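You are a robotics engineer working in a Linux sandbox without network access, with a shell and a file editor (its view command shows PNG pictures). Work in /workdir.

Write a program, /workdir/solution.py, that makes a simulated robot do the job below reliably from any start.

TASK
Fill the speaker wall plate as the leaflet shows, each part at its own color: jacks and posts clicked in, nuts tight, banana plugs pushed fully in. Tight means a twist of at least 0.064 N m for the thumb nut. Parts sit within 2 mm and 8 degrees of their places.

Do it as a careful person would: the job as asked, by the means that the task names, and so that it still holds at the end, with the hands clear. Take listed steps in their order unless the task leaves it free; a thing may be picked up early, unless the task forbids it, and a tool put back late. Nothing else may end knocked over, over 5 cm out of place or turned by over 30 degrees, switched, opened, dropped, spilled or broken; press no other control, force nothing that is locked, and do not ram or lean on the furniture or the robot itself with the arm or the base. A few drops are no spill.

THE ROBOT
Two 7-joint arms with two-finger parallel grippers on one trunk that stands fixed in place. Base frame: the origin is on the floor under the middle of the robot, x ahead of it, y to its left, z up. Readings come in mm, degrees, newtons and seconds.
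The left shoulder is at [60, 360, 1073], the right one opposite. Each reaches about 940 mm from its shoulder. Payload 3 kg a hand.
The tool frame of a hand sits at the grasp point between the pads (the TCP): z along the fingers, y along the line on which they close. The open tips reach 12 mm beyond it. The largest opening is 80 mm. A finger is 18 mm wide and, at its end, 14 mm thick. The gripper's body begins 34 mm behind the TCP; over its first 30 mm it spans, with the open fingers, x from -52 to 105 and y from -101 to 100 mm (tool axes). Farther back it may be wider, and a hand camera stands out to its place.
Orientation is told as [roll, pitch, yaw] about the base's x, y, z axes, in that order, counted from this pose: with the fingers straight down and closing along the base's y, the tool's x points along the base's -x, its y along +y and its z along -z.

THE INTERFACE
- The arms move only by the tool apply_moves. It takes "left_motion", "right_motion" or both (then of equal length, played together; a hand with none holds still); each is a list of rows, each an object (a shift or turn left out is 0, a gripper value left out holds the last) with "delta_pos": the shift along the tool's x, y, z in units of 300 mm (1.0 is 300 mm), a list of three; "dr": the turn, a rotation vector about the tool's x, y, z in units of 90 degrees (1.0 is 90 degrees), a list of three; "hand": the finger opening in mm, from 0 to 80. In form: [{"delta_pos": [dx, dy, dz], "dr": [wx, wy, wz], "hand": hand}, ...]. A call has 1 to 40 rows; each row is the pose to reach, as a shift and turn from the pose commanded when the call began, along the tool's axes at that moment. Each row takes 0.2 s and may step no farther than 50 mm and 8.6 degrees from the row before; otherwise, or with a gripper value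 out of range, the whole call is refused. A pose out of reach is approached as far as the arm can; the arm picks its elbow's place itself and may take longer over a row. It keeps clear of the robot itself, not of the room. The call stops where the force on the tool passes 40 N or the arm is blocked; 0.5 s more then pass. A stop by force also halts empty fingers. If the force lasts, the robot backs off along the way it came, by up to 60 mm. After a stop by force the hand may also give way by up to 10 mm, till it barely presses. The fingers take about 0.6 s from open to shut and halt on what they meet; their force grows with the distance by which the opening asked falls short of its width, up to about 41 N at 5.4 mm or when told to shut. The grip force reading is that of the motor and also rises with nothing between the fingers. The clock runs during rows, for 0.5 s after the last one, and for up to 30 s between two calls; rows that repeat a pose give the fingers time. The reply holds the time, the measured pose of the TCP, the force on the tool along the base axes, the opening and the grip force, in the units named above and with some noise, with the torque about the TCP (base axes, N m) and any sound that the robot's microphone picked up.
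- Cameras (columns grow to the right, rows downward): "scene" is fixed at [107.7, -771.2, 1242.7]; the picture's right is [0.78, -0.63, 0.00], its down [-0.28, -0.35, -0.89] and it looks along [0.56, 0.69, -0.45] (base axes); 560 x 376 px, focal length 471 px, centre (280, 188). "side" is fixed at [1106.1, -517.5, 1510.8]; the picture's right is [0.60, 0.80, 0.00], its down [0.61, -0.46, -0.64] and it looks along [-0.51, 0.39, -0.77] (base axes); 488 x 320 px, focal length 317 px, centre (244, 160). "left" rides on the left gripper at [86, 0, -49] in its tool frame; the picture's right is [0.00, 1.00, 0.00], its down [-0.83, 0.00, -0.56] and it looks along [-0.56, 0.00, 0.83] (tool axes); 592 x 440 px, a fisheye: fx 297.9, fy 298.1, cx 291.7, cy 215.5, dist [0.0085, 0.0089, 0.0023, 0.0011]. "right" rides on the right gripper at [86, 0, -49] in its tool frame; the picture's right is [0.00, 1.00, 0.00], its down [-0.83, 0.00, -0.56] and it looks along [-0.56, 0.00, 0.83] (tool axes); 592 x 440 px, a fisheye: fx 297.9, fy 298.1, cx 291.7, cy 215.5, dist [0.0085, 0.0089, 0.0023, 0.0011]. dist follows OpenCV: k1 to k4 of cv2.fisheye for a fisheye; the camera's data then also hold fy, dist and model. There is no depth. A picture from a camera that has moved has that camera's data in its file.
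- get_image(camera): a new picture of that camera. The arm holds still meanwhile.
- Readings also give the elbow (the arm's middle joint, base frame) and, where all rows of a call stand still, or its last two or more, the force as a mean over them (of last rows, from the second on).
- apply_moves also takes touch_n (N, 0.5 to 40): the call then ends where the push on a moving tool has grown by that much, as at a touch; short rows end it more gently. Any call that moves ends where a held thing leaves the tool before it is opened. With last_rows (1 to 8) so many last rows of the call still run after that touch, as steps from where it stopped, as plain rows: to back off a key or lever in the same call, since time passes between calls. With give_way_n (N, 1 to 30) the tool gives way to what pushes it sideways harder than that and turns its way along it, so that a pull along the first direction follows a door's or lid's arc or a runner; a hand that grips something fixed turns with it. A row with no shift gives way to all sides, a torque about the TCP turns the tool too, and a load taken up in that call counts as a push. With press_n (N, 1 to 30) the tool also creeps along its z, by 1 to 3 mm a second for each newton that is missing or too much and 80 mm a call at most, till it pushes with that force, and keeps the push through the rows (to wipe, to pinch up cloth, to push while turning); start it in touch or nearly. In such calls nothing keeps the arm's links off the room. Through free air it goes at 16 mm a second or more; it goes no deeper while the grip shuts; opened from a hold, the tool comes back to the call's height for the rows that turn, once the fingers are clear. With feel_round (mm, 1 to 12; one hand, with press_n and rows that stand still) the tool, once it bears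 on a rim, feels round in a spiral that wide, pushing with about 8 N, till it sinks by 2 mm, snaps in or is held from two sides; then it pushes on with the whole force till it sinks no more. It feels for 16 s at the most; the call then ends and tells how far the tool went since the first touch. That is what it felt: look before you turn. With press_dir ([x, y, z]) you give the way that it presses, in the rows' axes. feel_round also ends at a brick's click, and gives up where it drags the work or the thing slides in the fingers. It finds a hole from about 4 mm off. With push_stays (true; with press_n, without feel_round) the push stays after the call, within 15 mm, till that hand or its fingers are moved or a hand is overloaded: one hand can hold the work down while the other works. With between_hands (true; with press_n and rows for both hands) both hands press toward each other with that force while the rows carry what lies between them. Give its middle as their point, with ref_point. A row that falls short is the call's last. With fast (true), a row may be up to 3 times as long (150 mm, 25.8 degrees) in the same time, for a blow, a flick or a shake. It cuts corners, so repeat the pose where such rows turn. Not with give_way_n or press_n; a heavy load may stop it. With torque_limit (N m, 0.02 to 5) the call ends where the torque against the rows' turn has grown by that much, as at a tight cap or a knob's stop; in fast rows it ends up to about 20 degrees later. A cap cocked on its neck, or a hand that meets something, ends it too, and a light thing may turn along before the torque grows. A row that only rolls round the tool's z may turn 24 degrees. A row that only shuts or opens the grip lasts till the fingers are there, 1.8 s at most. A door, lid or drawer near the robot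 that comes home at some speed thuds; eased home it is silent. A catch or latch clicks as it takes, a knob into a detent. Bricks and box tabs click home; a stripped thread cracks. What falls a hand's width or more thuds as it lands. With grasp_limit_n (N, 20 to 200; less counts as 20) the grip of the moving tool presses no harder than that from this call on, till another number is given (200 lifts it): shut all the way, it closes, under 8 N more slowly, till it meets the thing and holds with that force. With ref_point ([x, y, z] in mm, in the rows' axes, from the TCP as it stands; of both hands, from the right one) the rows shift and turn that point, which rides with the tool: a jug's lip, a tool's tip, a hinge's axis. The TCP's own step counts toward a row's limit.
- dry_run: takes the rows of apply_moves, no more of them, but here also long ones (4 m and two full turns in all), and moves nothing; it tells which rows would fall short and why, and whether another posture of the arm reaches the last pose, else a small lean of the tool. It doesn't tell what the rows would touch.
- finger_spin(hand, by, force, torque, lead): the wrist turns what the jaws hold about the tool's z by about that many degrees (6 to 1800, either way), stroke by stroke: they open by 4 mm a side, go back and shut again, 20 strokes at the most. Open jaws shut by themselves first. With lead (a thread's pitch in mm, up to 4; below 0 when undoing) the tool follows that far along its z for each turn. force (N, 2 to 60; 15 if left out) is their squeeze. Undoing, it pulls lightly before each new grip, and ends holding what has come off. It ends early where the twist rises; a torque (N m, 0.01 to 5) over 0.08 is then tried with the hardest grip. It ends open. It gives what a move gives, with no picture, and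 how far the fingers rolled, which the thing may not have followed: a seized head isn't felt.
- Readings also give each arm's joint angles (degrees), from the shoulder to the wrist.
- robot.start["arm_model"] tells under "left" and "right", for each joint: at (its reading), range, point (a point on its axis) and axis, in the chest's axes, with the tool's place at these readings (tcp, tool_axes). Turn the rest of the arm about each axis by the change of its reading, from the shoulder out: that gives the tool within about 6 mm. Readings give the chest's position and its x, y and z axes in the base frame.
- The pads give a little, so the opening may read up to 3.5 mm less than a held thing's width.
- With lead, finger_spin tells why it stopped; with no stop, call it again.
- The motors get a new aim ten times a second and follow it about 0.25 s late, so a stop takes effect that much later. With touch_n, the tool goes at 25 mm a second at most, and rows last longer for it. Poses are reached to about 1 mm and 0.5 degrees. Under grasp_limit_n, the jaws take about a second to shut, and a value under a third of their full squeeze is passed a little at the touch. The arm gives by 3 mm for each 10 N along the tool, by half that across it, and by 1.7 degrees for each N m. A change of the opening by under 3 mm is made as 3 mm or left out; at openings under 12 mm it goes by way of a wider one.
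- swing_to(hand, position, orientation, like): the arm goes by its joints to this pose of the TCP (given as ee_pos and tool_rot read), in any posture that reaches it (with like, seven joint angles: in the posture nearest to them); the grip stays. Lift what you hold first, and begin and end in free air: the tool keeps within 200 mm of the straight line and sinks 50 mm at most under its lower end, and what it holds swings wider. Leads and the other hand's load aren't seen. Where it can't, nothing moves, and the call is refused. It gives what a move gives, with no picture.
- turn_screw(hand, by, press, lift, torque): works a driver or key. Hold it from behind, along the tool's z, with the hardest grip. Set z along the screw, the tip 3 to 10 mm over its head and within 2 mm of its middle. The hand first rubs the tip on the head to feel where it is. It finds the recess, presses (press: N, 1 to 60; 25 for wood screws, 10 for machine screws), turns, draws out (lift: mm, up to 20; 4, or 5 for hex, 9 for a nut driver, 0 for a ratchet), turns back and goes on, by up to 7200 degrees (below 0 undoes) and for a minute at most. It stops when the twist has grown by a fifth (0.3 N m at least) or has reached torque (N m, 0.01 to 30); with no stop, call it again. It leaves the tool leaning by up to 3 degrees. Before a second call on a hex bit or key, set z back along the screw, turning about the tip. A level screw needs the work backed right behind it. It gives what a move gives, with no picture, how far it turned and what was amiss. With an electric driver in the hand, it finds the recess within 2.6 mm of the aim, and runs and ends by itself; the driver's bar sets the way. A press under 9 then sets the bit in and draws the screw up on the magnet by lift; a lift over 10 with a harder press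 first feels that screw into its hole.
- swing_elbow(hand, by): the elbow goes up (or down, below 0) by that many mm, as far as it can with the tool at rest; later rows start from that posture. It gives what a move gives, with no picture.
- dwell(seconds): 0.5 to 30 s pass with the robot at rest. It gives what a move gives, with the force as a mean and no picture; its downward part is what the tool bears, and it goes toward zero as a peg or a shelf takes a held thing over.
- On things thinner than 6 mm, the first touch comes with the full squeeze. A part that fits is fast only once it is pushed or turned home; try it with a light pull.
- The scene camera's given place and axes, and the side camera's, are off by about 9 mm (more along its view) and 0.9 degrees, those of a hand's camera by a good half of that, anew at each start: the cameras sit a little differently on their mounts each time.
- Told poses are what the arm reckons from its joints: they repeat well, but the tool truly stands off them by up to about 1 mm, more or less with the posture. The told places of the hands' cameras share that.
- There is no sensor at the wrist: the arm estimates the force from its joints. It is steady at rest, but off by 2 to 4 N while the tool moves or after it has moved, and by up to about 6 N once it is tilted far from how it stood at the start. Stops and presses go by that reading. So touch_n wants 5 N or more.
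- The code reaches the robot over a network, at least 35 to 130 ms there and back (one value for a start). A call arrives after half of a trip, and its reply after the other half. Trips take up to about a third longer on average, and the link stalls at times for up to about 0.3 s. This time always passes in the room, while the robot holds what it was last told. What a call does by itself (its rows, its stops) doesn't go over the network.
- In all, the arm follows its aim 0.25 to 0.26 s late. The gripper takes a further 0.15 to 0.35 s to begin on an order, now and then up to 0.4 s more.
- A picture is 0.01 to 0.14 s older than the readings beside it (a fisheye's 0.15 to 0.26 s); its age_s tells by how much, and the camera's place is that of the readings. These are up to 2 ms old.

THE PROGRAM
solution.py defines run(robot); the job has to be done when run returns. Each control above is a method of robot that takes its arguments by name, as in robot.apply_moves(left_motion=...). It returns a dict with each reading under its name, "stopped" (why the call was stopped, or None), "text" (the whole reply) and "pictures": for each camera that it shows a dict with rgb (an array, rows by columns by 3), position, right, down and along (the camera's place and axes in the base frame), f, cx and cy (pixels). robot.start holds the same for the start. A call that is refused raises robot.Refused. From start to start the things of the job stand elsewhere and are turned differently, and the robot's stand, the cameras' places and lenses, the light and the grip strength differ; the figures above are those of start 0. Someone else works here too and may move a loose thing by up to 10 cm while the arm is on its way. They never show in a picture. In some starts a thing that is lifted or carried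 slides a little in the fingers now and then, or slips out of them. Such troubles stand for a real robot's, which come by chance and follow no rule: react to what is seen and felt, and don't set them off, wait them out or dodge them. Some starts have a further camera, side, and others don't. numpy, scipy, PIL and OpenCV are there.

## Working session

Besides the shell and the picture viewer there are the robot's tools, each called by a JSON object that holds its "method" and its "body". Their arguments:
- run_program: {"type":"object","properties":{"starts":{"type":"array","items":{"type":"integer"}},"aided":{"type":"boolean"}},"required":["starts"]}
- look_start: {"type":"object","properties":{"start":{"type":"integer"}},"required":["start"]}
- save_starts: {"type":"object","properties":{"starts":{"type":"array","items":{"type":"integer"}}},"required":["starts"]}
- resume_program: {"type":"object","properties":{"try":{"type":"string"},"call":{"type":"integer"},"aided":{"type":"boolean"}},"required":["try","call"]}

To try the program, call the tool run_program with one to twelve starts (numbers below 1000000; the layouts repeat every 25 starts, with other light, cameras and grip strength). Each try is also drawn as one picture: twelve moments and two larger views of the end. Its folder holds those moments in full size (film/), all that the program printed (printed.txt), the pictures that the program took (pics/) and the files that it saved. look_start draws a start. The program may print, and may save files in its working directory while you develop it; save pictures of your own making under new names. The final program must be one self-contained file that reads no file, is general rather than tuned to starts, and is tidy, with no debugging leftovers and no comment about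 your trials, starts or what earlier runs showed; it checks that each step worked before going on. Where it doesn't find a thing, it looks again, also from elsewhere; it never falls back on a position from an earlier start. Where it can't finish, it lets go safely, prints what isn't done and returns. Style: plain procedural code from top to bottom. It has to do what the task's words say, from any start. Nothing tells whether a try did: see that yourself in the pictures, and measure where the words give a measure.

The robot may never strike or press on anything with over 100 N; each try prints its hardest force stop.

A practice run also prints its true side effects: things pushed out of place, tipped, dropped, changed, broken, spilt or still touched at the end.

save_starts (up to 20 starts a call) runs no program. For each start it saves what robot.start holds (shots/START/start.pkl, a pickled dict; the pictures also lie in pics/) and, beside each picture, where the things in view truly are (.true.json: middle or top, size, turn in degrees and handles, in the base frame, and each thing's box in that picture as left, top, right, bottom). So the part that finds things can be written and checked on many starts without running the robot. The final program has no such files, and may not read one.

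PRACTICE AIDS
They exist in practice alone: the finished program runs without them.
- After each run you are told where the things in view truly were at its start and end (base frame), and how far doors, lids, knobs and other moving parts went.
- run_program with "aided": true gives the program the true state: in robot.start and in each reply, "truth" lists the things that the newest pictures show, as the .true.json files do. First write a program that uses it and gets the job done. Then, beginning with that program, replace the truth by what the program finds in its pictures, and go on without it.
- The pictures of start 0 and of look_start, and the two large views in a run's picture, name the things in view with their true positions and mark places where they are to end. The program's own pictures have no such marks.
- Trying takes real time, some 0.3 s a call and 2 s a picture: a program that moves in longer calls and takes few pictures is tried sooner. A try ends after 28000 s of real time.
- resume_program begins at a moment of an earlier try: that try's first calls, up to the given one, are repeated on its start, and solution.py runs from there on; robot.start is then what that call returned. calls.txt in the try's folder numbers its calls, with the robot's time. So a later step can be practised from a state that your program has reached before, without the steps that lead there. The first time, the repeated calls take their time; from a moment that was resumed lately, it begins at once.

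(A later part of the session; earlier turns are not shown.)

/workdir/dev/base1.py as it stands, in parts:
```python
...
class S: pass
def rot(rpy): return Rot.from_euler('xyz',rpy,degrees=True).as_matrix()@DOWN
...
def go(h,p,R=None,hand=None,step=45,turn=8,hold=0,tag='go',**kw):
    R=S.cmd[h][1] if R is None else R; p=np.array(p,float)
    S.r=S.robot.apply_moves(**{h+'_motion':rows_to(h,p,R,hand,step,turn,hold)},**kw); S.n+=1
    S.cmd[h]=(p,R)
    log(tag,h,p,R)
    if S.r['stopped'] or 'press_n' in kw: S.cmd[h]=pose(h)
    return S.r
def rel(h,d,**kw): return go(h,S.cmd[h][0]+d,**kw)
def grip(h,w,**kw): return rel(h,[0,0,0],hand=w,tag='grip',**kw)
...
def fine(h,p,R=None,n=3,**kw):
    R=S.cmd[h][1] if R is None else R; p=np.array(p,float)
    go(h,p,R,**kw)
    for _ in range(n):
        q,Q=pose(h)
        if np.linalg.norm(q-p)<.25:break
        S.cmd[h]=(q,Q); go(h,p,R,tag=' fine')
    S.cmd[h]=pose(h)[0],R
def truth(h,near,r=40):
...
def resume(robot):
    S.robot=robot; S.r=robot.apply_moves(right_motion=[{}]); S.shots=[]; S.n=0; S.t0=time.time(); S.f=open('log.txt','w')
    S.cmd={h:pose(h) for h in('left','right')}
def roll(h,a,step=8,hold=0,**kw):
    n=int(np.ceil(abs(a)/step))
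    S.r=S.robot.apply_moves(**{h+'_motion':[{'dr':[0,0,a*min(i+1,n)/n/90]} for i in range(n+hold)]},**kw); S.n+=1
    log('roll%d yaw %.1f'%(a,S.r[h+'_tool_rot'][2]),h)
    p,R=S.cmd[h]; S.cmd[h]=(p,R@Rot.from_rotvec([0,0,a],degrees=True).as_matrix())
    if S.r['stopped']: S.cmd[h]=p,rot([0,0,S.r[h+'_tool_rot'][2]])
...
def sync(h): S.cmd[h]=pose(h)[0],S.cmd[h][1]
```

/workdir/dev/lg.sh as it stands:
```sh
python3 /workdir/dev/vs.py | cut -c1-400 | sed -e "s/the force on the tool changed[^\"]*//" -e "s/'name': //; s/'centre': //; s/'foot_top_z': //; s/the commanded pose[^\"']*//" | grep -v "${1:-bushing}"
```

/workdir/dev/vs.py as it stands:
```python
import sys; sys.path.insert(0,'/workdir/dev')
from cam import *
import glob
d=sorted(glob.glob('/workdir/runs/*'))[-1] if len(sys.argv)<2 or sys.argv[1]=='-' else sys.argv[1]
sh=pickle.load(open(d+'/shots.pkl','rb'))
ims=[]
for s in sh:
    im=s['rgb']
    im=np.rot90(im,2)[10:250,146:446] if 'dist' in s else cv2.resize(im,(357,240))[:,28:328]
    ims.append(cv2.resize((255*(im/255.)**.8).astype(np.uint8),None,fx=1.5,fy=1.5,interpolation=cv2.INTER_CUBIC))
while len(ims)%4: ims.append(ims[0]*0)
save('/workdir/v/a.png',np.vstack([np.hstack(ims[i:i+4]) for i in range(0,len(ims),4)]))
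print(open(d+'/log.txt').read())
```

```bash
cd /workdir; cat > dev/e18.py <<'E'
def run(robot):
    resume(robot)
    L,R='left','right'; D=rot([0,0,0])
    H=np.array([710.05,-242.3,784.5])
    grip(R,25); go(R,[H[0],H[1],842],D); grip(R,0); roll(R,-100,step=20)
    for z in (836,835,834,833):
        go(R,[H[0],H[1],z],hold=2)
    truth(R,H)
    z=833.
    for s in range(6):
        roll(R,200,step=20,hold=2); truth(R,H)
        rel(R,[0,0,5],hold=1); roll(R,-200,step=24); z=max(z-.55,830)
        go(R,[H[0],H[1],z],step=2,hold=2)
E
cat dev/base1.py dev/e18.py > solution.py
```

```text
(no output)
```

{"method": "resume_program", "body": {"try": "010_start22", "call": 44, "aided": true}}

```text
start 22: the program ran to its end; ended at 126 s after 40 calls; force stops 0; side effects: spknut is still touched; picture: runs/021_start22/film.png
truly, at the start (base frame, mm): insulating bushing middle [567.0, -68.0, 747.0], turned -163.0 degrees; banana plug middle [710.0, -463.0, 767.0], turned -90.0 degrees; insulating bushing middle [564.0, 4.0, 747.0], turned 175.0 degrees; banana plug middle [710.0, -371.0, 767.0], turned -90.0 degrees; insulating bushing middle [508.0, 40.0, 747.0], turned 159.0 degrees; banana plug middle [710.0, -509.0, 767.0], turned -90.0 degrees; insulating bushing middle [816.0, 40.0, 747.0], turned -178.0 degrees; banana plug middle [710.0, -417.0, 767.0], turned -90.0 degrees; binding post middle [675.0, 37.0, 762.0], turned -90.0 degrees; thumb nut middle [512.0, -320.0, 748.0], turned 2.0 degrees; binding post middle [675.0, 129.0, 762.0], turned -90.0 degrees; thumb nut middle [594.0, -532.0, 748.0], turned -78.0 degrees; binding post middle [715.0, -21.0, 749.0], turned -123.0 degrees; thumb nut middle [516.0, -240.0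, 748.0], turned -178.0 degrees; binding post middle [675.0, 83.0, 762.0], turned -90.0 degrees; thumb nut middle [558.0, -376.0, 748.0], turned 110.0 degrees
truly, at the end (base frame, mm): insulating bushing middle [710.0, -242.0, 786.0], turned -150.0 degrees; banana plug middle [710.0, -463.0, 767.0], turned -90.0 degrees; insulating bushing middle [564.0, 4.0, 747.0], turned 175.0 degrees; banana plug middle [710.0, -371.0, 767.0], turned -90.0 degrees; insulating bushing middle [508.0, 40.0, 747.0], turned 159.0 degrees; banana plug middle [710.0, -509.0, 767.0], turned -90.0 degrees; insulating bushing middle [816.0, 40.0, 747.0], turned -178.0 degrees; banana plug middle [710.0, -417.0, 767.0], turned -90.0 degrees; binding post middle [675.0, 37.0, 762.0], turned -90.0 degrees; thumb nut middle [512.0, -320.0, 748.0], turned 2.0 degrees; binding post middle [675.0, 129.0, 762.0], turned -90.0 degrees; thumb nut middle [594.0, -532.0, 748.0], turned -78.0 degrees; binding post middle [715.0, -21.0, 749.0], turned -123.0 degrees; thumb nut middle [710.0, -242.0, 811.0], turned -114.0 degrees; binding post middle [710.0, -242.0, 794.0], turned -90.0 degrees; thumb nut middle [558.0, -376.0, 748.0], turned 110.0 degrees
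```

```bash
cd /workdir; bash dev/lg.sh
```

```text
1 grip r [ 708.5 -242.3  820.3] err [0.1 0.  0.1] [0. 0. 0.] F [0.8, 0.6, -0.8] Tz -0.01 o 25.2 0.0 t 70.6 rt 2 
2 go r [ 710.1 -242.2  841.1] err [ 0.1  0.1 -0.9] [-0.1  0.1 -0.1] F [1.2, 0.3, -1.1] Tz -0.04 o 25.2 0.1 t 71.3 rt 3 
3 grip r [ 710.  -242.2  842.1] err [-0.   0.1  0.1] [-0.1  0.1 -0.1] F [1.3, -0.8, -0.2] Tz -0.03 o 0.0 20.3 t 73.1 rt 6 
4 roll-100 yaw 100.2 r [ 710.  -242.3  841.9]  F [-0.7, -0.2, -0.7] Tz -0.04 o 0.0 20.6 t 74.6 rt 8 
5 go r [ 710.5 -241.9  836. ] err [0.5 0.4 0. ] [-0.2 -0.1  0. ] F [0.5, -0.2, 0.5] Tz -0.04 o 0.0 21.0 t 75.8 rt 10 
6 go r [ 710.3 -241.9  834.9] err [ 0.2  0.4 -0.1] [-0.2 -0.1  0. ] F [0.2, -0.1, -0.6] Tz -0.02 o 0.0 20.8 t 76.9 rt 11 
7 go r [ 710.4 -241.9  834.5] err [0.4 0.4 0.5] [-0.2 -0.1  0. ] F [0.6, 1.0, 0.7] Tz -0.01 o 0.0 20.8 t 78.1 rt 13 
8 go r [ 710.4 -241.9  834.5] err [0.4 0.4 1.5] [-0.2 -0.1  0. ] F [-0.1, 0.9, 3.7] Tz -0.01 o 0.0 20.6 t 79.2 rt 15 
   T {'thumb nut', [710.0, -242.0, 814.0], 'yaw': -178.0, 'tilt': 0, [805.0, 822.0]}
   T {'binding post', [710.0, -242.0, 794.0], 'yaw': -90.0, 'tilt': 0, [771.0, 816.0]}
10 roll200 yaw -100.1 r [ 710.1 -242.4  834.3]  F [-0.6, -0.6, 2.5] Tz -0.02 o 0.0 20.7 t 82.2 rt 24 
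   T {'thumb nut', [710.0, -242.0, 813.0], 'yaw': 10.0, 'tilt': 0, [805.0, 822.0]}
   T {'binding post', [710.0, -242.0, 794.0], 'yaw': -90.0, 'tilt': 0, [771.0, 816.0]}
12 go r [ 709.7 -242.1  837.4] err [-0.3  0.2 -0.6] [-0.2  0.   0.1] F [-0.5, -1.0, 0.9] Tz -0.07 o 0.0 20.7 t 83.2 rt 28 
13 roll-200 yaw 100.4 r [ 709.7 -242.5  837.2]  F [1.2, -0.5, 0.1] Tz -0.05 o 0.0 21.0 t 85.5 rt 31 
14 go r [ 710.1 -242.4  834.1] err [ 0.1 -0.1  1.6] [-0.1 -0.2 -0.2] F [0.6, -0.6, 1.7] Tz -0.03 o 0.0 21.1 t 87.1 rt 33 
15 roll200 yaw -100.1 r [ 710.5 -242.5  833.7]  F [-0.1, -0.5, 2.8] Tz -0.01 o 0.0 21.2 t 90.0 rt 39 
   T {'thumb nut', [710.0, -242.0, 813.0], 'yaw': -169.0, 'tilt': 0, [804.0, 821.0]}
   T {'binding post', [710.0, -242.0, 794.0], 'yaw': -90.0, 'tilt': 0, [771.0, 816.0]}
17 go r [ 710.  -241.9  837. ] err [-0.   0.4 -0.5] [-0.  -0.2  0.1] F [0.1, 0.1, -1.4] Tz -0.04 o 0.0 21.1 t 91.0 rt 43 
18 roll-200 yaw 100.2 r [ 710.  -243.6  836.8]  F [0.5, 0.1, 0.5] Tz 0.02 o 0.0 20.7 t 93.4 rt 46 
19 go r [ 710.2 -242.   833.5] err [0.2 0.3 1.6] [-0.  -0.3  0. ] F [-0.5, 1.1, 2.6] Tz 0.05 o 0.0 20.7 t 94.9 rt 48 
20 roll200 yaw -99.9 r [ 710.3 -242.   833.1]  F [-0.2, 1.1, 2.4] Tz 0.01 o 0.0 20.5 t 97.9 rt 56 
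   T {'thumb nut', [710.0, -242.0, 812.0], 'yaw': 25.0, 'tilt': 0, [804.0, 821.0]}
   T {'binding post', [710.0, -242.0, 794.0], 'yaw': -90.0, 'tilt': 0, [771.0, 816.0]}
22 go r [ 709.9 -242.3  836.4] err [-0.1  0.  -0.5] [0.  0.  0.2] F [0.2, -0.9, -1.1] Tz -0.07 o 0.0 20.5 t 98.9 rt 60 
23 roll-200 yaw 100.6 r [ 709.8 -242.6  836.1]  F [0.4, 1.1, -1.6] Tz -0.02 o 0.0 20.9 t 101.2 rt 63 
24 go r [ 710.3 -242.6  833.2] err [ 0.2 -0.3  1.8] [-0.1 -0.   0. ] F [0.5, -0.6, 2.3] Tz 0.0 o 0.0 20.7 t 102.8 rt 66 
25 roll200 yaw -100.2 r [ 710.4 -242.9  832.8]  F [-0.1, -0.2, 1.0] Tz -0.04 o 0.0 20.9 t 105.7 rt 75 
   T {'thumb nut', [710.0, -242.0, 812.0], 'yaw': -141.0, 'tilt': 0, [803.0, 820.0]}
   T {'binding post', [710.0, -242.0, 794.0], 'yaw': -90.0, 'tilt': 0, [771.0, 816.0]}
27 go r [ 709.8 -242.5  836.5] err [-0.2 -0.2  0.1] [ 0.  -0.3 -0. ] F [0.3, 0.7, -1.4] Tz -0.03 o 0.0 20.5 t 106.7 rt 78 
28 roll-200 yaw 100.6 r [ 710.1 -242.1  836.1]  F [0.9, 0.8, -1.2] Tz -0.03 o 0.0 20.7 t 109.0 rt 81 
29 go r [ 710.4 -242.4  832.6] err [ 0.4 -0.1  1.8] [-0.2 -0.2  0.1] F [-1.1, -0.4, 4.1] Tz 0.02 o 0.0 20.6 t 110.6 rt 84 
30 roll200 yaw -99.9 r [ 710.4 -242.2  832.1]  F [0.1, 1.0, 1.7] Tz -0.01 o 0.0 21.0 t 113.5 rt 94 
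   T {'thumb nut', [710.0, -242.0, 811.0], 'yaw': 42.0, 'tilt': 0, [803.0, 820.0]}
   T {'binding post', [710.0, -242.0, 794.0], 'yaw': -90.0, 'tilt': 0, [771.0, 816.0]}
32 go r [ 710.1 -242.3  835.9] err [0.1 0.  0.1] [-0.1  0.   0.2] F [0.6, -0.3, -1.0] Tz -0.04 o 0.0 20.4 t 114.5 rt 98 
33 roll-200 yaw 100.7 r [ 709.6 -242.3  836.1]  F [-0.7, 1.0, -0.4] Tz 0.01 o 0.0 20.7 t 116.9 rt 101 
34 go r [ 710.  -242.4  832.2] err [-0.  -0.1  1.9] [ 0.2 -0.4  0.2] F [-0.3, 0.2, 4.0] Tz 0.03 o 0.0 20.6 t 118.4 rt 103 
35 roll200 yaw -100.2 r [ 709.8 -241.9  831.8]  F [0.0, -1.1, 2.0] Tz 0.02 o 0.0 20.9 t 121.3 rt 109 
   T {'thumb nut', [710.0, -242.0, 811.0], 'yaw': -114.0, 'tilt': 0, [802.0, 819.0]}
   T {'binding post', [710.0, -242.0, 794.0], 'yaw': -90.0, 'tilt': 0, [771.0, 816.0]}
37 go r [ 710.  -241.7  834.6] err [-0.   0.6 -0.7] [ 0.2 -0.2  0.1] F [0.8, -0.4, -0.2] Tz 0.04 o 0.0 20.9 t 122.3 rt 113 
38 roll-200 yaw 100.5 r [ 710.1 -242.   834.5]  F [0.5, 0.6, -0.9] Tz -0.08 o 0.0 21.1 t 124.7 rt 115 
39 go r [ 710.4 -242.2  831.8] err [0.4 0.1 1.8] [-0.   0.1 -0.1] F [-0.6, -1.8, 3.3] Tz -0.04 o 0.0 20.6 t 126.2 rt 118 
```

```bash
cd /workdir; tail -3 runs/021_start22/calls.txt; cat > dev/e19.py <<'E'
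def tz(h,tag):
    r=S.robot.dwell(seconds=1.); print('    ',tag,'Tz',r[h+'_torque'],r[h+'_contact_force'],r[h+'_tool_rot'],'heard' in r['text'],file=S.f,flush=True)
def run(robot):
    resume(robot)
    L,R='left','right'; D=rot([0,0,0])
    H=np.array([710.05,-242.3,784.5])
    z=830.
    go(R,[H[0],H[1],z],rot([0,0,100]),hold=1)
    for s in range(3):
        roll(R,200,step=20,hold=2); truth(R,H)
        rel(R,[0,0,6],hold=1); roll(R,-200,step=24); z=max(z-.55,829)
        if s<2: go(R,[H[0],H[1],z],step=2,hold=2)
    rel(R,[0,0,3]); go(R,[H[0],H[1],838],rot([0,0,40]),hand=25,hold=3); go(R,[H[0],H[1],826],hold=1)
    for s in range(5):
        grip(R,0,grasp_limit_n=20); tz(R,'shut'); roll(R,30,step=5,hold=1); tz(R,'turned'); tz(R,'turned'); grip(R,25); tz(R,'open'); truth(R,H); roll(R,-30,step=15)
E
cat dev/base1.py dev/e19.py > solution.py
```

```text
82 122.3 s apply_moves
83 124.7 s apply_moves
84 126.2 s apply_moves
```

{"method": "resume_program", "body": {"try": "021_start22", "call": 84, "aided": true}}

```text
start 22: the program ran to its end; ended at 215 s after 64 calls; force stops 0; side effects: none; picture: runs/022_start22/film.png
truly, at the start (base frame, mm): insulating bushing middle [567.0, -68.0, 747.0], turned -163.0 degrees; banana plug middle [710.0, -463.0, 767.0], turned -90.0 degrees; insulating bushing middle [564.0, 4.0, 747.0], turned 175.0 degrees; banana plug middle [710.0, -371.0, 767.0], turned -90.0 degrees; insulating bushing middle [508.0, 40.0, 747.0], turned 159.0 degrees; banana plug middle [710.0, -509.0, 767.0], turned -90.0 degrees; insulating bushing middle [816.0, 40.0, 747.0], turned -178.0 degrees; banana plug middle [710.0, -417.0, 767.0], turned -90.0 degrees; binding post middle [675.0, 37.0, 762.0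], turned -90.0 degrees; thumb nut middle [512.0, -320.0, 748.0], turned 2.0 degrees; binding post middle [675.0, 129.0, 762.0], turned -90.0 degrees; thumb nut middle [594.0, -532.0, 748.0], turned -78.0 degrees; binding post middle [715.0, -21.0, 749.0], turned -123.0 degrees; thumb nut middle [516.0, -240.0, 748.0], turned -178.0 degrees; binding post middle [675.0, 83.0, 762.0], turned -90.0 degrees; thumb nut middle [558.0, -376.0, 748.0], turned 110.0 degrees
truly, at the end (base frame, mm): insulating bushing middle [710.0, -242.0, 786.0], turned 136.0 degrees; banana plug middle [710.0, -463.0, 767.0], turned -90.0 degrees; insulating bushing middle [564.0, 4.0, 747.0], turned 175.0 degrees; banana plug middle [710.0, -371.0, 767.0], turned -90.0 degrees; insulating bushing middle [508.0, 40.0, 747.0], turned 159.0 degrees; banana plug middle [710.0, -509.0, 767.0], turned -90.0 degrees; insulating bushing middle [816.0, 40.0, 747.0], turned -178.0 degrees; banana plug middle [710.0, -417.0, 767.0], turned -90.0 degrees; binding post middle [675.0, 37.0, 762.0], turned -90.0 degrees; thumb nut middle [512.0, -320.0, 748.0], turned 2.0 degrees; binding post middle [675.0, 129.0, 762.0], turned -90.0 degrees; thumb nut middle [594.0, -532.0, 748.0], turned -78.0 degrees; binding post middle [715.0, -21.0, 749.0], turned -123.0 degrees; thumb nut middle [710.0, -242.0, 811.0], turned -52.0 degrees; binding post middle [710.0, -242.0, 793.0], turned 29.0 degrees; thumb nut middle [558.0, -376.0, 748.0], turned 110.0 degrees
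```

```bash
cd /workdir; bash dev/lg.sh
```

```text
1 go r [ 710.3 -242.   831.7] err [0.2 0.3 1.7] [ 0.1  0.  -0.1] F [-0.4, -0.8, 5.1] Tz -0.04 o 0.0 20.8 t 127.9 rt 2 
2 roll200 yaw -99.9 r [ 710.7 -243.3  831.6]  F [-0.9, -2.7, 3.9] Tz 0.02 o 0.0 20.8 t 130.9 rt 7 
   T {'thumb nut', [710.0, -242.0, 811.0], 'yaw': -164.0, 'tilt': 0, [802.0, 819.0]}
   T {'binding post', [710.0, -242.0, 794.0], 'yaw': -90.0, 'tilt': 0, [771.0, 816.0]}
4 go r [ 709.4 -242.4  834.6] err [-0.6 -0.1 -1.4] [ 0.2 -0.2  0.3] F [-0.2, 0.5, -1.1] Tz 0.08 o 0.0 21.4 t 131.9 rt 10 
5 roll-200 yaw 100.8 r [ 709.3 -242.1  833.8]  F [0.4, 0.8, 1.2] Tz -0.08 o 0.0 20.9 t 134.2 rt 12 
6 go r [ 710.2 -242.8  831.6] err [ 0.2 -0.5  2.1] [-0.1 -0.3  0.1] F [-2.5, -0.8, 9.1] Tz -0.07 o 0.0 20.9 t 135.9 rt 15 
7 roll200 yaw -100.0 r [ 710.4 -242.5  831.5]  F [-1.6, -0.6, 5.4] Tz 0.03 o 0.0 20.5 t 138.9 rt 22 ['heard: pop']
   T {'thumb nut', [711.0, -241.0, 811.0], 'yaw': 139.0, 'tilt': 0, [802.0, 819.0]}
   T {'binding post', [711.0, -241.0, 793.0], 'yaw': -143.0, 'tilt': 0, [771.0, 816.0]}
9 go r [ 709.9 -242.6  833.7] err [-0.1 -0.3 -1.8] [ 0.  -0.3 -0. ] F [0.8, 0.2, -0.1] Tz -0.02 o 0.0 20.9 t 139.9 rt 26 ['heard: snap']
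10 roll-200 yaw 100.7 r [ 710.4 -242.4  834.1]  F [-0.2, 1.1, 0.0] Tz 0.07 o 0.0 20.6 t 142.2 rt 28 
11 go r [ 710.3 -242.5  831.3] err [ 0.2 -0.2  2.3] [-0.1 -0.3  0.3] F [-4.6, -0.7, 8.7] Tz 0.13 o 0.0 20.9 t 144.0 rt 32 
12 roll200 yaw -100.0 r [ 710.6 -243.9  831.5]  F [0.4, -1.6, 7.7] Tz 0.06 o 0.0 20.4 t 146.9 rt 41 ['heard: pop']
   T {'thumb nut', [709.0, -241.0, 811.0], 'yaw': 96.0, 'tilt': 0, [802.0, 819.0]}
   T {'binding post', [709.0, -241.0, 793.0], 'yaw': 177.0, 'tilt': 0, [771.0, 816.0]}
14 go r [ 709.8 -242.7  833.6] err [-0.2 -0.4 -1.4] [0.  0.  0.1] F [1.3, -0.4, -0.5] Tz -0.01 o 0.0 21.0 t 147.9 rt 45 ['heard: snap']
15 roll-200 yaw 100.5 r [ 709.8 -242.1  833.8]  F [0.8, 0.4, -0.6] Tz 0.02 o 0.0 20.5 t 150.3 rt 47 
16 go r [ 709.8 -242.4  835.9] err [-0.2 -0.1 -2.1] [-0.1 -0.   0. ] F [0.6, 0.0, -1.4] Tz 0.01 o 0.0 21.2 t 151.0 rt 47 
17 go r [ 709.4 -242.8  836.1] err [-0.6 -0.5 -1.9] [-0.  -0.3  0.2] F [1.4, 0.5, -0.6] Tz -0.03 o 25.0 0.0 t 153.8 rt 50 
18 go r [ 709.5 -242.7  824.7] err [-0.5 -0.4 -1.3] [-0.  -0.3  0.2] F [0.7, -0.9, 0.6] Tz 0.03 o 25.0 0.0 t 154.9 rt 52 
19 grip r [ 709.6 -242.7  824.6] err [-0.4 -0.4 -1.4] [-0.  -0.3  0.2] F [0.5, 0.7, -0.4] Tz 0.05 o 17.0 18.7 t 156.3 rt 54 ['heard: pop']
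     shut Tz [-0.13, 0.08, 0.05] [0.6, 0.6, -0.6] [-0.2, -0.2, 40.2] False
20 roll30 yaw 10.0 r [ 709.8 -242.6  824.6]  F [-1.1, 0.0, -0.4] Tz -0.03 o 17.0 18.7 t 159.8 rt 62 
     turned Tz [-0.05, -0.15, -0.04] [-1.2, 0.3, -0.5] [0.1, -0.3, 10.0] False
     turned Tz [-0.04, -0.14, -0.03] [-1.1, 0.2, -0.4] [0.1, -0.3, 10.0] False
21 grip r [ 709.9 -242.5  824.6] err [-0.1 -0.2 -1.4] [ 0.2 -0.3  0. ] F [-1.4, 0.2, -0.4] Tz -0.03 o 25.2 0.1 t 164.3 rt 71 
     open Tz [-0.03, -0.16, -0.03] [-1.4, 0.2, -0.4] [0.1, -0.3, 10.0] False
   T {'thumb nut', [711.0, -242.0, 811.0], 'yaw': 67.0, 'tilt': 0, [802.0, 819.0]}
   T {'binding post', [711.0, -242.0, 793.0], 'yaw': 147.0, 'tilt': 0, [771.0, 816.0]}
23 roll-30 yaw 40.5 r [ 710.1 -241.9  823.9]  F [-0.4, 0.7, -1.2] Tz 0.0 o 25.2 0.1 t 166.8 rt 76 
24 grip r [ 710.2 -242.6  824. ] err [ 0.2 -0.3 -2. ] [ 0.1 -0.2 -0. ] F [-0.5, -0.1, -0.6] Tz -0.04 o 17.0 19.7 t 168.4 rt 79 
     shut Tz [-0.05, -0.07, -0.04] [-0.7, -0.1, -0.6] [-0.1, -0.2, 40.0] False
25 roll30 yaw 10.2 r [ 709.7 -242.1  824.2]  F [1.3, 0.4, 0.6] Tz -0.01 o 17.0 19.6 t 171.8 rt 88 
     turned Tz [-0.02, 0.16, 0.01] [0.1, -0.1, -0.3] [0.1, -0.3, 10.2] False
     turned Tz [-0.03, 0.16, 0.01] [0.2, -0.2, -0.3] [0.1, -0.3, 10.2] False
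26 grip r [ 709.9 -242.7  824.1] err [-0.1 -0.4 -1.9] [ 0.2 -0.3  0.2] F [0.2, -0.1, -0.3] Tz 0.01 o 25.2 0.0 t 176.3 rt 96 
     open Tz [-0.01, 0.17, 0.01] [0.3, -0.2, -0.1] [0.1, -0.3, 10.2] False
   T {'thumb nut', [710.0, -242.0, 811.0], 'yaw': 37.0, 'tilt': 0, [802.0, 819.0]}
   T {'binding post', [710.0, -242.0, 793.0], 'yaw': 118.0, 'tilt': 0, [771.0, 816.0]}
28 roll-30 yaw 40.7 r [ 709.8 -242.   824.4]  F [-0.9, 0.2, 0.0] Tz 0.0 o 25.2 0.0 t 178.8 rt 99 
29 grip r [ 709.9 -242.4  824.2] err [-0.1 -0.1 -1.8] [ 0.1 -0.2 -0. ] F [-0.1, -0.3, -1.3] Tz 0.0 o 17.0 19.2 t 180.4 rt 102 
     shut Tz [0.03, 0.03, -0.01] [0.3, -0.2, -1.4] [-0.1, -0.2, 40.0] False
30 roll30 yaw 10.2 r [ 709.7 -242.6  824.4]  F [0.1, 0.6, -0.4] Tz 0.03 o 17.0 19.1 t 183.8 rt 112 
     turned Tz [-0.13, 0.04, 0.04] [0.4, 0.7, -0.1] [0.1, -0.3, 10.2] False
     turned Tz [-0.14, 0.03, 0.03] [0.3, 0.7, -0.3] [0.1, -0.3, 10.2] False
31 grip r [ 709.7 -242.6  824.4] err [-0.3 -0.3 -1.6] [ 0.2 -0.3  0.2] F [0.3, 0.8, 0.0] Tz 0.04 o 25.2 0.1 t 188.4 rt 120 
     open Tz [-0.14, 0.01, 0.04] [0.2, 0.7, -0.3] [0.1, -0.3, 10.2] False
   T {'thumb nut', [710.0, -242.0, 811.0], 'yaw': 8.0, 'tilt': 0, [802.0, 819.0]}
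   T {'binding post', [710.0, -242.0, 793.0], 'yaw': 88.0, 'tilt': 0, [771.0, 816.0]}
33 roll-30 yaw 40.7 r [ 709.9 -242.   824.7]  F [0.3, 0.5, -0.6] Tz -0.12 o 25.2 0.1 t 190.9 rt 124 
34 grip r [ 710.1 -242.8  824.7] err [ 0.1 -0.5 -1.3] [ 0.1 -0.2 -0. ] F [0.7, -1.2, 0.7] Tz -0.01 o 17.0 19.3 t 192.3 rt 126 
     shut Tz [0.05, 0.11, 0.0] [1.0, -1.4, 0.7] [-0.1, -0.2, 40.0] False
35 roll30 yaw 10.1 r [ 709.8 -242.5  824.8]  F [-0.2, 0.3, -0.6] Tz -0.02 o 17.0 19.7 t 195.8 rt 138 
     turned Tz [-0.12, -0.02, -0.02] [-0.2, 0.5, -0.5] [0.1, -0.3, 10.1] False
     turned Tz [-0.09, 0.01, -0.02] [0.1, 0.3, -0.5] [0.1, -0.3, 10.1] False
36 grip r [ 709.9 -242.6  824.8] err [-0.1 -0.3 -1.2] [ 0.2 -0.3  0.1] F [0.0, 0.4, -0.4] Tz -0.03 o 25.2 0.1 t 200.3 rt 150 
     open Tz [-0.12, 0.0, -0.02] [0.0, 0.4, -0.5] [0.1, -0.3, 10.1] False
   T {'thumb nut', [710.0, -242.0, 811.0], 'yaw': -22.0, 'tilt': 0, [802.0, 819.0]}
   T {'binding post', [710.0, -242.0, 793.0], 'yaw': 58.0, 'tilt': 0, [771.0, 816.0]}
38 roll-30 yaw 40.3 r [ 710.2 -243.1  824.6]  F [0.7, 0.4, -0.3] Tz 0.03 o 25.2 0.1 t 203.0 rt 155 
39 grip r [ 710.2 -243.   824.9] err [ 0.2 -0.7 -1.1] [-0.  -0.1  0.2] F [0.8, 0.0, -0.4] Tz 0.0 o 17.0 19.3 t 204.5 rt 159 
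     shut Tz [-0.07, 0.04, 0.01] [0.9, 0.2, -0.6] [-0.1, -0.1, 40.2] False
40 roll30 yaw 10.2 r [ 709.6 -242.6  825. ]  F [0.2, 0.4, 0.9] Tz 0.01 o 17.0 20.4 t 208.0 rt 167 
     turned Tz [-0.13, 0.05, 0.01] [0.4, 0.6, 0.9] [0.1, -0.2, 10.2] False
     turned Tz [-0.13, 0.04, 0.0] [0.2, 0.4, 1.0] [0.1, -0.2, 10.2] False
41 grip r [ 709.7 -242.7  824.9] err [-0.3 -0.4 -1.1] [ 0.1 -0.2  0.2] F [0.2, 0.5, 0.9] Tz 0.01 o 25.2 0.1 t 212.6 rt 176 
     open Tz [-0.11, 0.03, 0.0] [0.2, 0.4, 1.1] [0.1, -0.2, 10.2] False
   T {'thumb nut', [710.0, -242.0, 811.0], 'yaw': -52.0, 'tilt': 0, [802.0, 819.0]}
   T {'binding post', [710.0, -242.0, 793.0], 'yaw': 29.0, 'tilt': 0, [771.0, 816.0]}
43 roll-30 yaw 40.4 r [ 710.3 -242.3  824.5]  F [-0.3, 0.3, 0.0] Tz 0.04 o 25.2 0.1 t 215.1 rt 181 
```

```bash
cd /workdir; tail -1 runs/022_start22/calls.txt; cat > dev/e20.py <<'E'
def tz(h,tag):
    r=S.robot.dwell(seconds=1.); print('    ',tag,'Tz',r[h+'_torque'],r[h+'_contact_force'],r[h+'_tool_rot'],'heard' in r['text'],file=S.f,flush=True)
def run(robot):
    resume(robot)
    L,R='left','right'; D=rot([0,0,0])
    H=np.array([710.0,-242.2,784.5])
    fine(R,[H[0],H[1],826],rot([0,0,40]),hold=1); grip(R,0,grasp_limit_n=20)
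    go(R,[H[0],H[1],832],step=3,hold=1); truth(R,H)
    go(R,[H[0],H[1],826],step=2,hold=1); truth(R,H)
    grip(R,25); truth(R,H); rel(R,[0,0,14]); grip(R,0); go(R,[H[0],H[1],822],step=2,touch_n=18); truth(R,H)
    sync(R); go(R,[H[0],H[1],838],rot([0,0,40])); grip(R,25); fine(R,[H[0],H[1],827],hold=1)
    for s in range(4):
        grip(R,0,grasp_limit_n=20); tz(R,'shut'); roll(R,15,step=3,hold=1); tz(R,'turned'); grip(R,25); tz(R,'open'); truth(R,H); roll(R,-15,step=15)
E
cat dev/base1.py dev/e20.py > solution.py
```

```text
148 215.1 s apply_moves
```

{"method": "resume_program", "body": {"try": "022_start22", "call": 148, "aided": true}}

```text
start 22: the program ran to its end; ended at 275 s after 53 calls; force stops 0; side effects: none; picture: runs/023_start22/film.png
truly, at the start (base frame, mm): insulating bushing middle [567.0, -68.0, 747.0], turned -163.0 degrees; banana plug middle [710.0, -463.0, 767.0], turned -90.0 degrees; insulating bushing middle [564.0, 4.0, 747.0], turned 175.0 degrees; banana plug middle [710.0, -371.0, 767.0], turned -90.0 degrees; insulating bushing middle [508.0, 40.0, 747.0], turned 159.0 degrees; banana plug middle [710.0, -509.0, 767.0], turned -90.0 degrees; insulating bushing middle [816.0, 40.0, 747.0], turned -178.0 degrees; banana plug middle [710.0, -417.0, 767.0], turned -90.0 degrees; binding post middle [675.0, 37.0, 762.0], turned -90.0 degrees; thumb nut middle [512.0, -320.0, 748.0], turned 2.0 degrees; binding post middle [675.0, 129.0, 762.0], turned -90.0 degrees; thumb nut middle [594.0, -532.0, 748.0], turned -78.0 degrees; binding post middle [715.0, -21.0, 749.0], turned -123.0 degrees; thumb nut middle [516.0, -240.0, 748.0], turned -178.0 degrees; binding post middle [675.0, 83.0, 762.0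], turned -90.0 degrees; thumb nut middle [558.0, -376.0, 748.0], turned 110.0 degrees
truly, at the end (base frame, mm): insulating bushing middle [710.0, -242.0, 786.0], turned 99.0 degrees; banana plug middle [710.0, -463.0, 767.0], turned -90.0 degrees; insulating bushing middle [564.0, 4.0, 747.0], turned 175.0 degrees; banana plug middle [710.0, -371.0, 767.0], turned -90.0 degrees; insulating bushing middle [508.0, 40.0, 747.0], turned 159.0 degrees; banana plug middle [710.0, -509.0, 767.0], turned -90.0 degrees; insulating bushing middle [816.0, 40.0, 747.0], turned -178.0 degrees; banana plug middle [710.0, -417.0, 767.0], turned -90.0 degrees; binding post middle [675.0, 37.0, 762.0], turned -90.0 degrees; thumb nut middle [512.0, -320.0, 748.0], turned 2.0 degrees; binding post middle [675.0, 129.0, 762.0], turned -90.0 degrees; thumb nut middle [594.0, -532.0, 748.0], turned -78.0 degrees; binding post middle [715.0, -21.0, 749.0], turned -123.0 degrees; thumb nut middle [711.0, -242.0, 811.0], turned -111.0 degrees; binding post middle [711.0, -242.0, 793.0], turned -30.0 degrees; thumb nut middle [558.0, -376.0, 748.0], turned 110.0 degrees
```

```bash
cd /workdir; bash dev/lg.sh
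```

```text
1 go r [ 709.7 -241.5  826.1] err [-0.3  0.7  0.1] [-0.  -0.3  0.1] F [1.4, 0.4, -1.2] Tz -0.07 o 25.2 0.1 t 216.8 rt 1 
2  fine r [ 710.4 -243.   826.4] err [ 0.4 -0.8  0.4] [0.2 0.2 0.1] F [1.1, 0.2, -0.8] Tz -0.11 o 25.2 0.1 t 217.5 rt 2 
3  fine r [ 709.9 -241.7  826.3] err [-0.1  0.5  0.3] [-0.2  0.4 -0.4] F [1.5, -1.1, 0.3] Tz 0.02 o 25.2 0.0 t 218.3 rt 3 
4  fine r [ 709.4 -242.4  825.4] err [-0.6 -0.2 -0.6] [-0.  -0.1  0.1] F [-0.1, 0.1, 0.6] Tz 0.04 o 25.2 0.1 t 219.0 rt 3 
5 grip r [ 709.6 -242.   825.7] err [0.2 0.4 0.3] [ 0.1 -0.2  0.1] F [-0.1, -0.1, 0.3] Tz -0.01 o 17.0 19.3 t 220.6 rt 5 
6 go r [ 710.2 -242.   831.9] err [ 0.2  0.2 -0.1] [ 0.1 -0.2 -0. ] F [0.8, 0.1, 0.3] Tz -0.03 o 17.0 19.3 t 221.9 rt 8 
   T {'thumb nut', [710.0, -242.0, 817.0], 'yaw': -51.0, 'tilt': 0, [808.0, 825.0]}
   T {'binding post', [710.0, -242.0, 800.0], 'yaw': 29.0, 'tilt': 0, [777.0, 822.0]}
8 go r [ 710.4 -242.   827.2] err [0.4 0.2 1.2] [-0.  -0.3  0.1] F [1.3, 0.7, 2.7] Tz 0.09 o 17.0 19.8 t 223.3 rt 12 
   T {'thumb nut', [710.0, -242.0, 812.0], 'yaw': -51.0, 'tilt': 0, [803.0, 820.0]}
   T {'binding post', [710.0, -242.0, 795.0], 'yaw': 29.0, 'tilt': 0, [772.0, 817.0]}
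10 grip r [ 710.4 -241.8  826. ] err [0.4 0.4 0. ] [-0.  -0.3  0.1] F [0.9, 1.1, -0.5] Tz 0.03 o 25.0 0.0 t 224.8 rt 14 
   T {'thumb nut', [710.0, -242.0, 812.0], 'yaw': -51.0, 'tilt': 0, [804.0, 821.0]}
   T {'binding post', [710.0, -242.0, 795.0], 'yaw': 29.0, 'tilt': 0, [772.0, 817.0]}
12 go r [ 710.2 -242.   839.6] err [ 0.2  0.2 -0.4] [-0.  -0.1  0.1] F [-0.1, -0.6, -0.6] Tz -0.01 o 25.0 0.0 t 225.6 rt 16 
13 grip r [ 710.2 -242.   840. ] err [0.2 0.2 0. ] [-0.  -0.3  0.1] F [0.5, 0.1, -0.4] Tz -0.05 o 0.0 22.1 t 227.3 rt 18 
14 go r [ 711.3 -241.7  831.7] err [1.3 0.5 9.7] [-0.1 -0.2  0.1] F [-1.2, -0.1, 2.0] Tz 0.0 o 0.0 22.2 t 230.0 rt 22 ["stopped in row 9 (right hand): "]
   T {'thumb nut', [711.0, -242.0, 811.0], 'yaw': -52.0, 'tilt': 1, [802.0, 819.0]}
   T {'binding post', [711.0, -242.0, 794.0], 'yaw': 29.0, 'tilt': 1, [771.0, 816.0]}
16 go r [ 708.4 -242.   837. ] err [-1.6  0.2 -1. ] [-0.  -0.3  0.1] F [-0.1, 0.9, -0.5] Tz 0.0 o 0.0 22.5 t 230.8 rt 25 
17 grip r [ 709.4 -242.6  837. ] err [-0.6 -0.4 -1. ] [0.1 0.1 0.1] F [0.4, -0.1, -0.9] Tz 0.0 o 25.0 0.1 t 231.9 rt 26 
18 go r [ 709.4 -242.2  826.4] err [-0.6  0.  -0.6] [ 0.1 -0.   0.1] F [2.0, 0.9, 0.3] Tz -0.1 o 25.0 0.1 t 232.9 rt 27 
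19  fine r [ 709.4 -242.2  826.4] err [-0.6  0.  -0.6] [0.1 0.1 0.1] F [2.0, 1.0, 0.5] Tz -0.1 o 25.0 0.0 t 233.6 rt 28 
20  fine r [ 710.2 -242.2  827. ] err [0.2 0.  0. ] [0.2 0.1 0.1] F [-0.9, 0.6, -1.2] Tz -0.12 o 25.0 0.0 t 234.3 rt 29 
21 grip r [ 710.3 -242.5  827.2] err [ 0.1 -0.3  0.2] [ 0.1 -0.2 -0. ] F [1.0, 0.3, -0.3] Tz -0.08 o 17.0 19.3 t 235.9 rt 31 
     shut Tz [-0.1, 0.11, -0.09] [1.0, 0.2, -0.2] [-0.1, -0.2, 40.0] False
22 roll15 yaw 25.1 r [ 710.4 -242.5  827.2]  F [0.7, 0.3, 0.0] Tz -0.02 o 17.0 19.1 t 239.2 rt 39 
     turned Tz [-0.13, 0.08, -0.02] [1.0, 0.3, 0.0] [0.0, -0.1, 25.1] False
23 grip r [ 710.3 -242.4  827.3] err [ 0.1 -0.2  0.3] [ 0.  -0.1  0.1] F [0.6, 0.3, 0.1] Tz -0.02 o 25.0 0.2 t 241.9 rt 45 
     open Tz [-0.12, 0.05, -0.02] [0.8, 0.2, 0.0] [0.0, -0.1, 25.1] False
   T {'thumb nut', [711.0, -242.0, 811.0], 'yaw': -66.0, 'tilt': 0, [802.0, 819.0]}
   T {'binding post', [711.0, -242.0, 793.0], 'yaw': 15.0, 'tilt': 0, [771.0, 816.0]}
25 roll-15 yaw 40.2 r [ 710.5 -241.7  827.8]  F [0.6, 0.0, -0.5] Tz -0.09 o 25.0 0.0 t 244.4 rt 50 
26 grip r [ 710.6 -242.2  827.5] err [0.4 0.  0.5] [-0.  -0.1  0.1] F [0.5, 0.3, -0.6] Tz -0.09 o 17.2 18.6 t 246.0 rt 52 
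     shut Tz [-0.01, -0.03, -0.08] [0.4, 0.3, -0.5] [-0.1, -0.1, 40.1] False
27 roll15 yaw 24.9 r [ 710.  -242.5  827.5]  F [-1.2, -0.1, -0.2] Tz -0.07 o 17.2 19.5 t 249.2 rt 59 
     turned Tz [-0.04, -0.2, -0.07] [-1.1, -0.1, -0.1] [0.0, -0.1, 24.9] False
28 grip r [ 710.1 -242.7  827.5] err [-0.1 -0.5  0.5] [ 0.  -0.1 -0.1] F [-1.3, -0.3, -0.2] Tz -0.06 o 25.2 0.1 t 252.2 rt 63 
     open Tz [-0.04, -0.22, -0.07] [-1.4, -0.2, -0.2] [0.0, -0.1, 24.9] False
   T {'thumb nut', [710.0, -242.0, 811.0], 'yaw': -81.0, 'tilt': 0, [802.0, 819.0]}
   T {'binding post', [710.0, -242.0, 793.0], 'yaw': -1.0, 'tilt': 0, [771.0, 816.0]}
30 roll-15 yaw 40.1 r [ 710.1 -242.   827.9]  F [0.4, -1.3, 0.2] Tz -0.15 o 25.2 0.2 t 254.6 rt 69 
31 grip r [ 710.2 -242.4  827.7] err [ 0.  -0.2  0.7] [ 0.1 -0.1 -0.1] F [0.5, -0.1, -0.6] Tz -0.14 o 17.0 18.6 t 256.1 rt 71 
     shut Tz [-0.01, 0.05, -0.14] [0.6, -0.2, -0.8] [-0.1, -0.2, 39.9] False
32 roll15 yaw 24.9 r [ 710.7 -242.1  827.6]  F [-0.6, 0.1, -1.0] Tz -0.1 o 17.0 20.1 t 259.4 rt 79 
     turned Tz [-0.04, -0.05, -0.11] [-0.5, -0.1, -1.0] [0.0, -0.2, 24.9] False
33 grip r [ 710.7 -242.2  827.6] err [0.5 0.  0.6] [ 0.1 -0.2 -0.1] F [-0.4, 0.0, -0.9] Tz -0.11 o 25.0 0.0 t 262.4 rt 87 
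     open Tz [-0.02, -0.07, -0.1] [-0.4, -0.4, -0.9] [0.0, -0.2, 24.9] False
   T {'thumb nut', [711.0, -242.0, 811.0], 'yaw': -96.0, 'tilt': 0, [802.0, 819.0]}
   T {'binding post', [711.0, -242.0, 793.0], 'yaw': -15.0, 'tilt': 0, [771.0, 816.0]}
35 roll-15 yaw 39.8 r [ 710.5 -242.5  827.3]  F [-0.1, 0.5, 0.5] Tz -0.04 o 25.0 0.0 t 264.9 rt 90 
36 grip r [ 710.4 -242.5  827.2] err [ 0.2 -0.3  0.2] [ 0.1 -0.1 -0.1] F [0.4, 1.0, 0.1] Tz -0.03 o 17.2 18.8 t 266.2 rt 93 
     shut Tz [-0.13, -0.07, -0.03] [0.3, 0.9, 0.4] [0.0, -0.1, 39.9] False
37 roll15 yaw 25.0 r [ 710.4 -242.5  827.2]  F [-0.3, -0.4, 0.9] Tz -0.04 o 17.2 18.1 t 269.5 rt 100 
     turned Tz [0.04, -0.01, -0.04] [-0.2, -0.2, 0.9] [0.1, -0.1, 25.0] False
38 grip r [ 710.4 -242.6  827.2] err [ 0.2 -0.4  0.2] [ 0.1 -0.   0. ] F [-0.3, -0.3, 0.8] Tz -0.04 o 25.2 0.1 t 272.5 rt 106 
     open Tz [0.06, -0.03, -0.04] [-0.3, -0.4, 1.0] [0.1, -0.1, 25.0] False
   T {'thumb nut', [711.0, -242.0, 811.0], 'yaw': -111.0, 'tilt': 0, [802.0, 819.0]}
   T {'binding post', [711.0, -242.0, 793.0], 'yaw': -30.0, 'tilt': 0, [771.0, 816.0]}
40 roll-15 yaw 40.0 r [ 710.4 -241.7  827.5]  F [0.2, -0.1, -0.4] Tz 0.04 o 25.2 0.1 t 274.9 rt 109 
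```

```bash
cd /workdir; tail -1 runs/023_start22/calls.txt; cat > dev/e21.py <<'E'
def run(robot):
    resume(robot)
    L,R='left','right'; D=rot([0,0,0])
    H=np.array([709.8,-242.2,784.5])
    go(R,[H[0],H[1],823],rot([0,0,0]),hold=1); grip(R,0,grasp_limit_n=20); grip(R,0,grasp_limit_n=200); truth(R,H)
    for lift,dx in ((6,0),(6,-.7),(12,-.3),(18,-.3)):
        go(R,[H[0]+dx,H[1],823+lift],step=3,hold=1)
        go(R,[H[0]+dx,H[1],826],step=3,hold=1)
        for z in (824,823,822,821,820,819,818):
            go(R,[H[0]+dx,H[1],z],hold=1)
            if 'snap' in S.r['text']: truth(R,H); return
        truth(R,H)
E
cat dev/base1.py dev/e21.py > solution.py
```

```text
201 274.9 s apply_moves
```

{"method": "resume_program", "body": {"try": "023_start22", "call": 201, "aided": true}}

```text
start 22: the program ran to its end; ended at 319 s after 45 calls; force stops 0; side effects: spknut is still touched; picture: runs/024_start22/film.png
truly, at the start (base frame, mm): insulating bushing middle [567.0, -68.0, 747.0], turned -163.0 degrees; banana plug middle [710.0, -463.0, 767.0], turned -90.0 degrees; insulating bushing middle [564.0, 4.0, 747.0], turned 175.0 degrees; banana plug middle [710.0, -371.0, 767.0], turned -90.0 degrees; insulating bushing middle [508.0, 40.0, 747.0], turned 159.0 degrees; banana plug middle [710.0, -509.0, 767.0], turned -90.0 degrees; insulating bushing middle [816.0, 40.0, 747.0], turned -178.0 degrees; banana plug middle [710.0, -417.0, 767.0], turned -90.0 degrees; binding post middle [675.0, 37.0, 762.0], turned -90.0 degrees; thumb nut middle [512.0, -320.0, 748.0], turned 2.0 degrees; binding post middle [675.0, 129.0, 762.0], turned -90.0 degrees; thumb nut middle [594.0, -532.0, 748.0], turned -78.0 degrees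; binding post middle [715.0, -21.0, 749.0], turned -123.0 degrees; thumb nut middle [516.0, -240.0, 748.0], turned -178.0 degrees; binding post middle [675.0, 83.0, 762.0], turned -90.0 degrees; thumb nut middle [558.0, -376.0, 748.0], turned 110.0 degrees
truly, at the end (base frame, mm): insulating bushing middle [710.0, -242.0, 786.0], turned 97.0 degrees; banana plug middle [710.0, -463.0, 767.0], turned -90.0 degrees; insulating bushing middle [564.0, 4.0, 747.0], turned 175.0 degrees; banana plug middle [710.0, -371.0, 767.0], turned -90.0 degrees; insulating bushing middle [508.0, 40.0, 747.0], turned 159.0 degrees; banana plug middle [710.0, -509.0, 767.0], turned -90.0 degrees; insulating bushing middle [816.0, 40.0, 747.0], turned -178.0 degrees; banana plug middle [710.0, -417.0, 767.0], turned -90.0 degrees; binding post middle [675.0, 37.0, 762.0], turned -90.0 degrees; thumb nut middle [512.0, -320.0, 748.0], turned 2.0 degrees; binding post middle [675.0, 129.0, 762.0], turned -90.0 degrees; thumb nut middle [594.0, -532.0, 748.0], turned -78.0 degrees; binding post middle [715.0, -21.0, 749.0], turned -123.0 degrees; thumb nut middle [711.0, -242.0, 812.0], turned -111.0 degrees; binding post middle [711.0, -242.0, 795.0], turned -30.0 degrees; thumb nut middle [558.0, -376.0, 748.0], turned 110.0 degrees
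```

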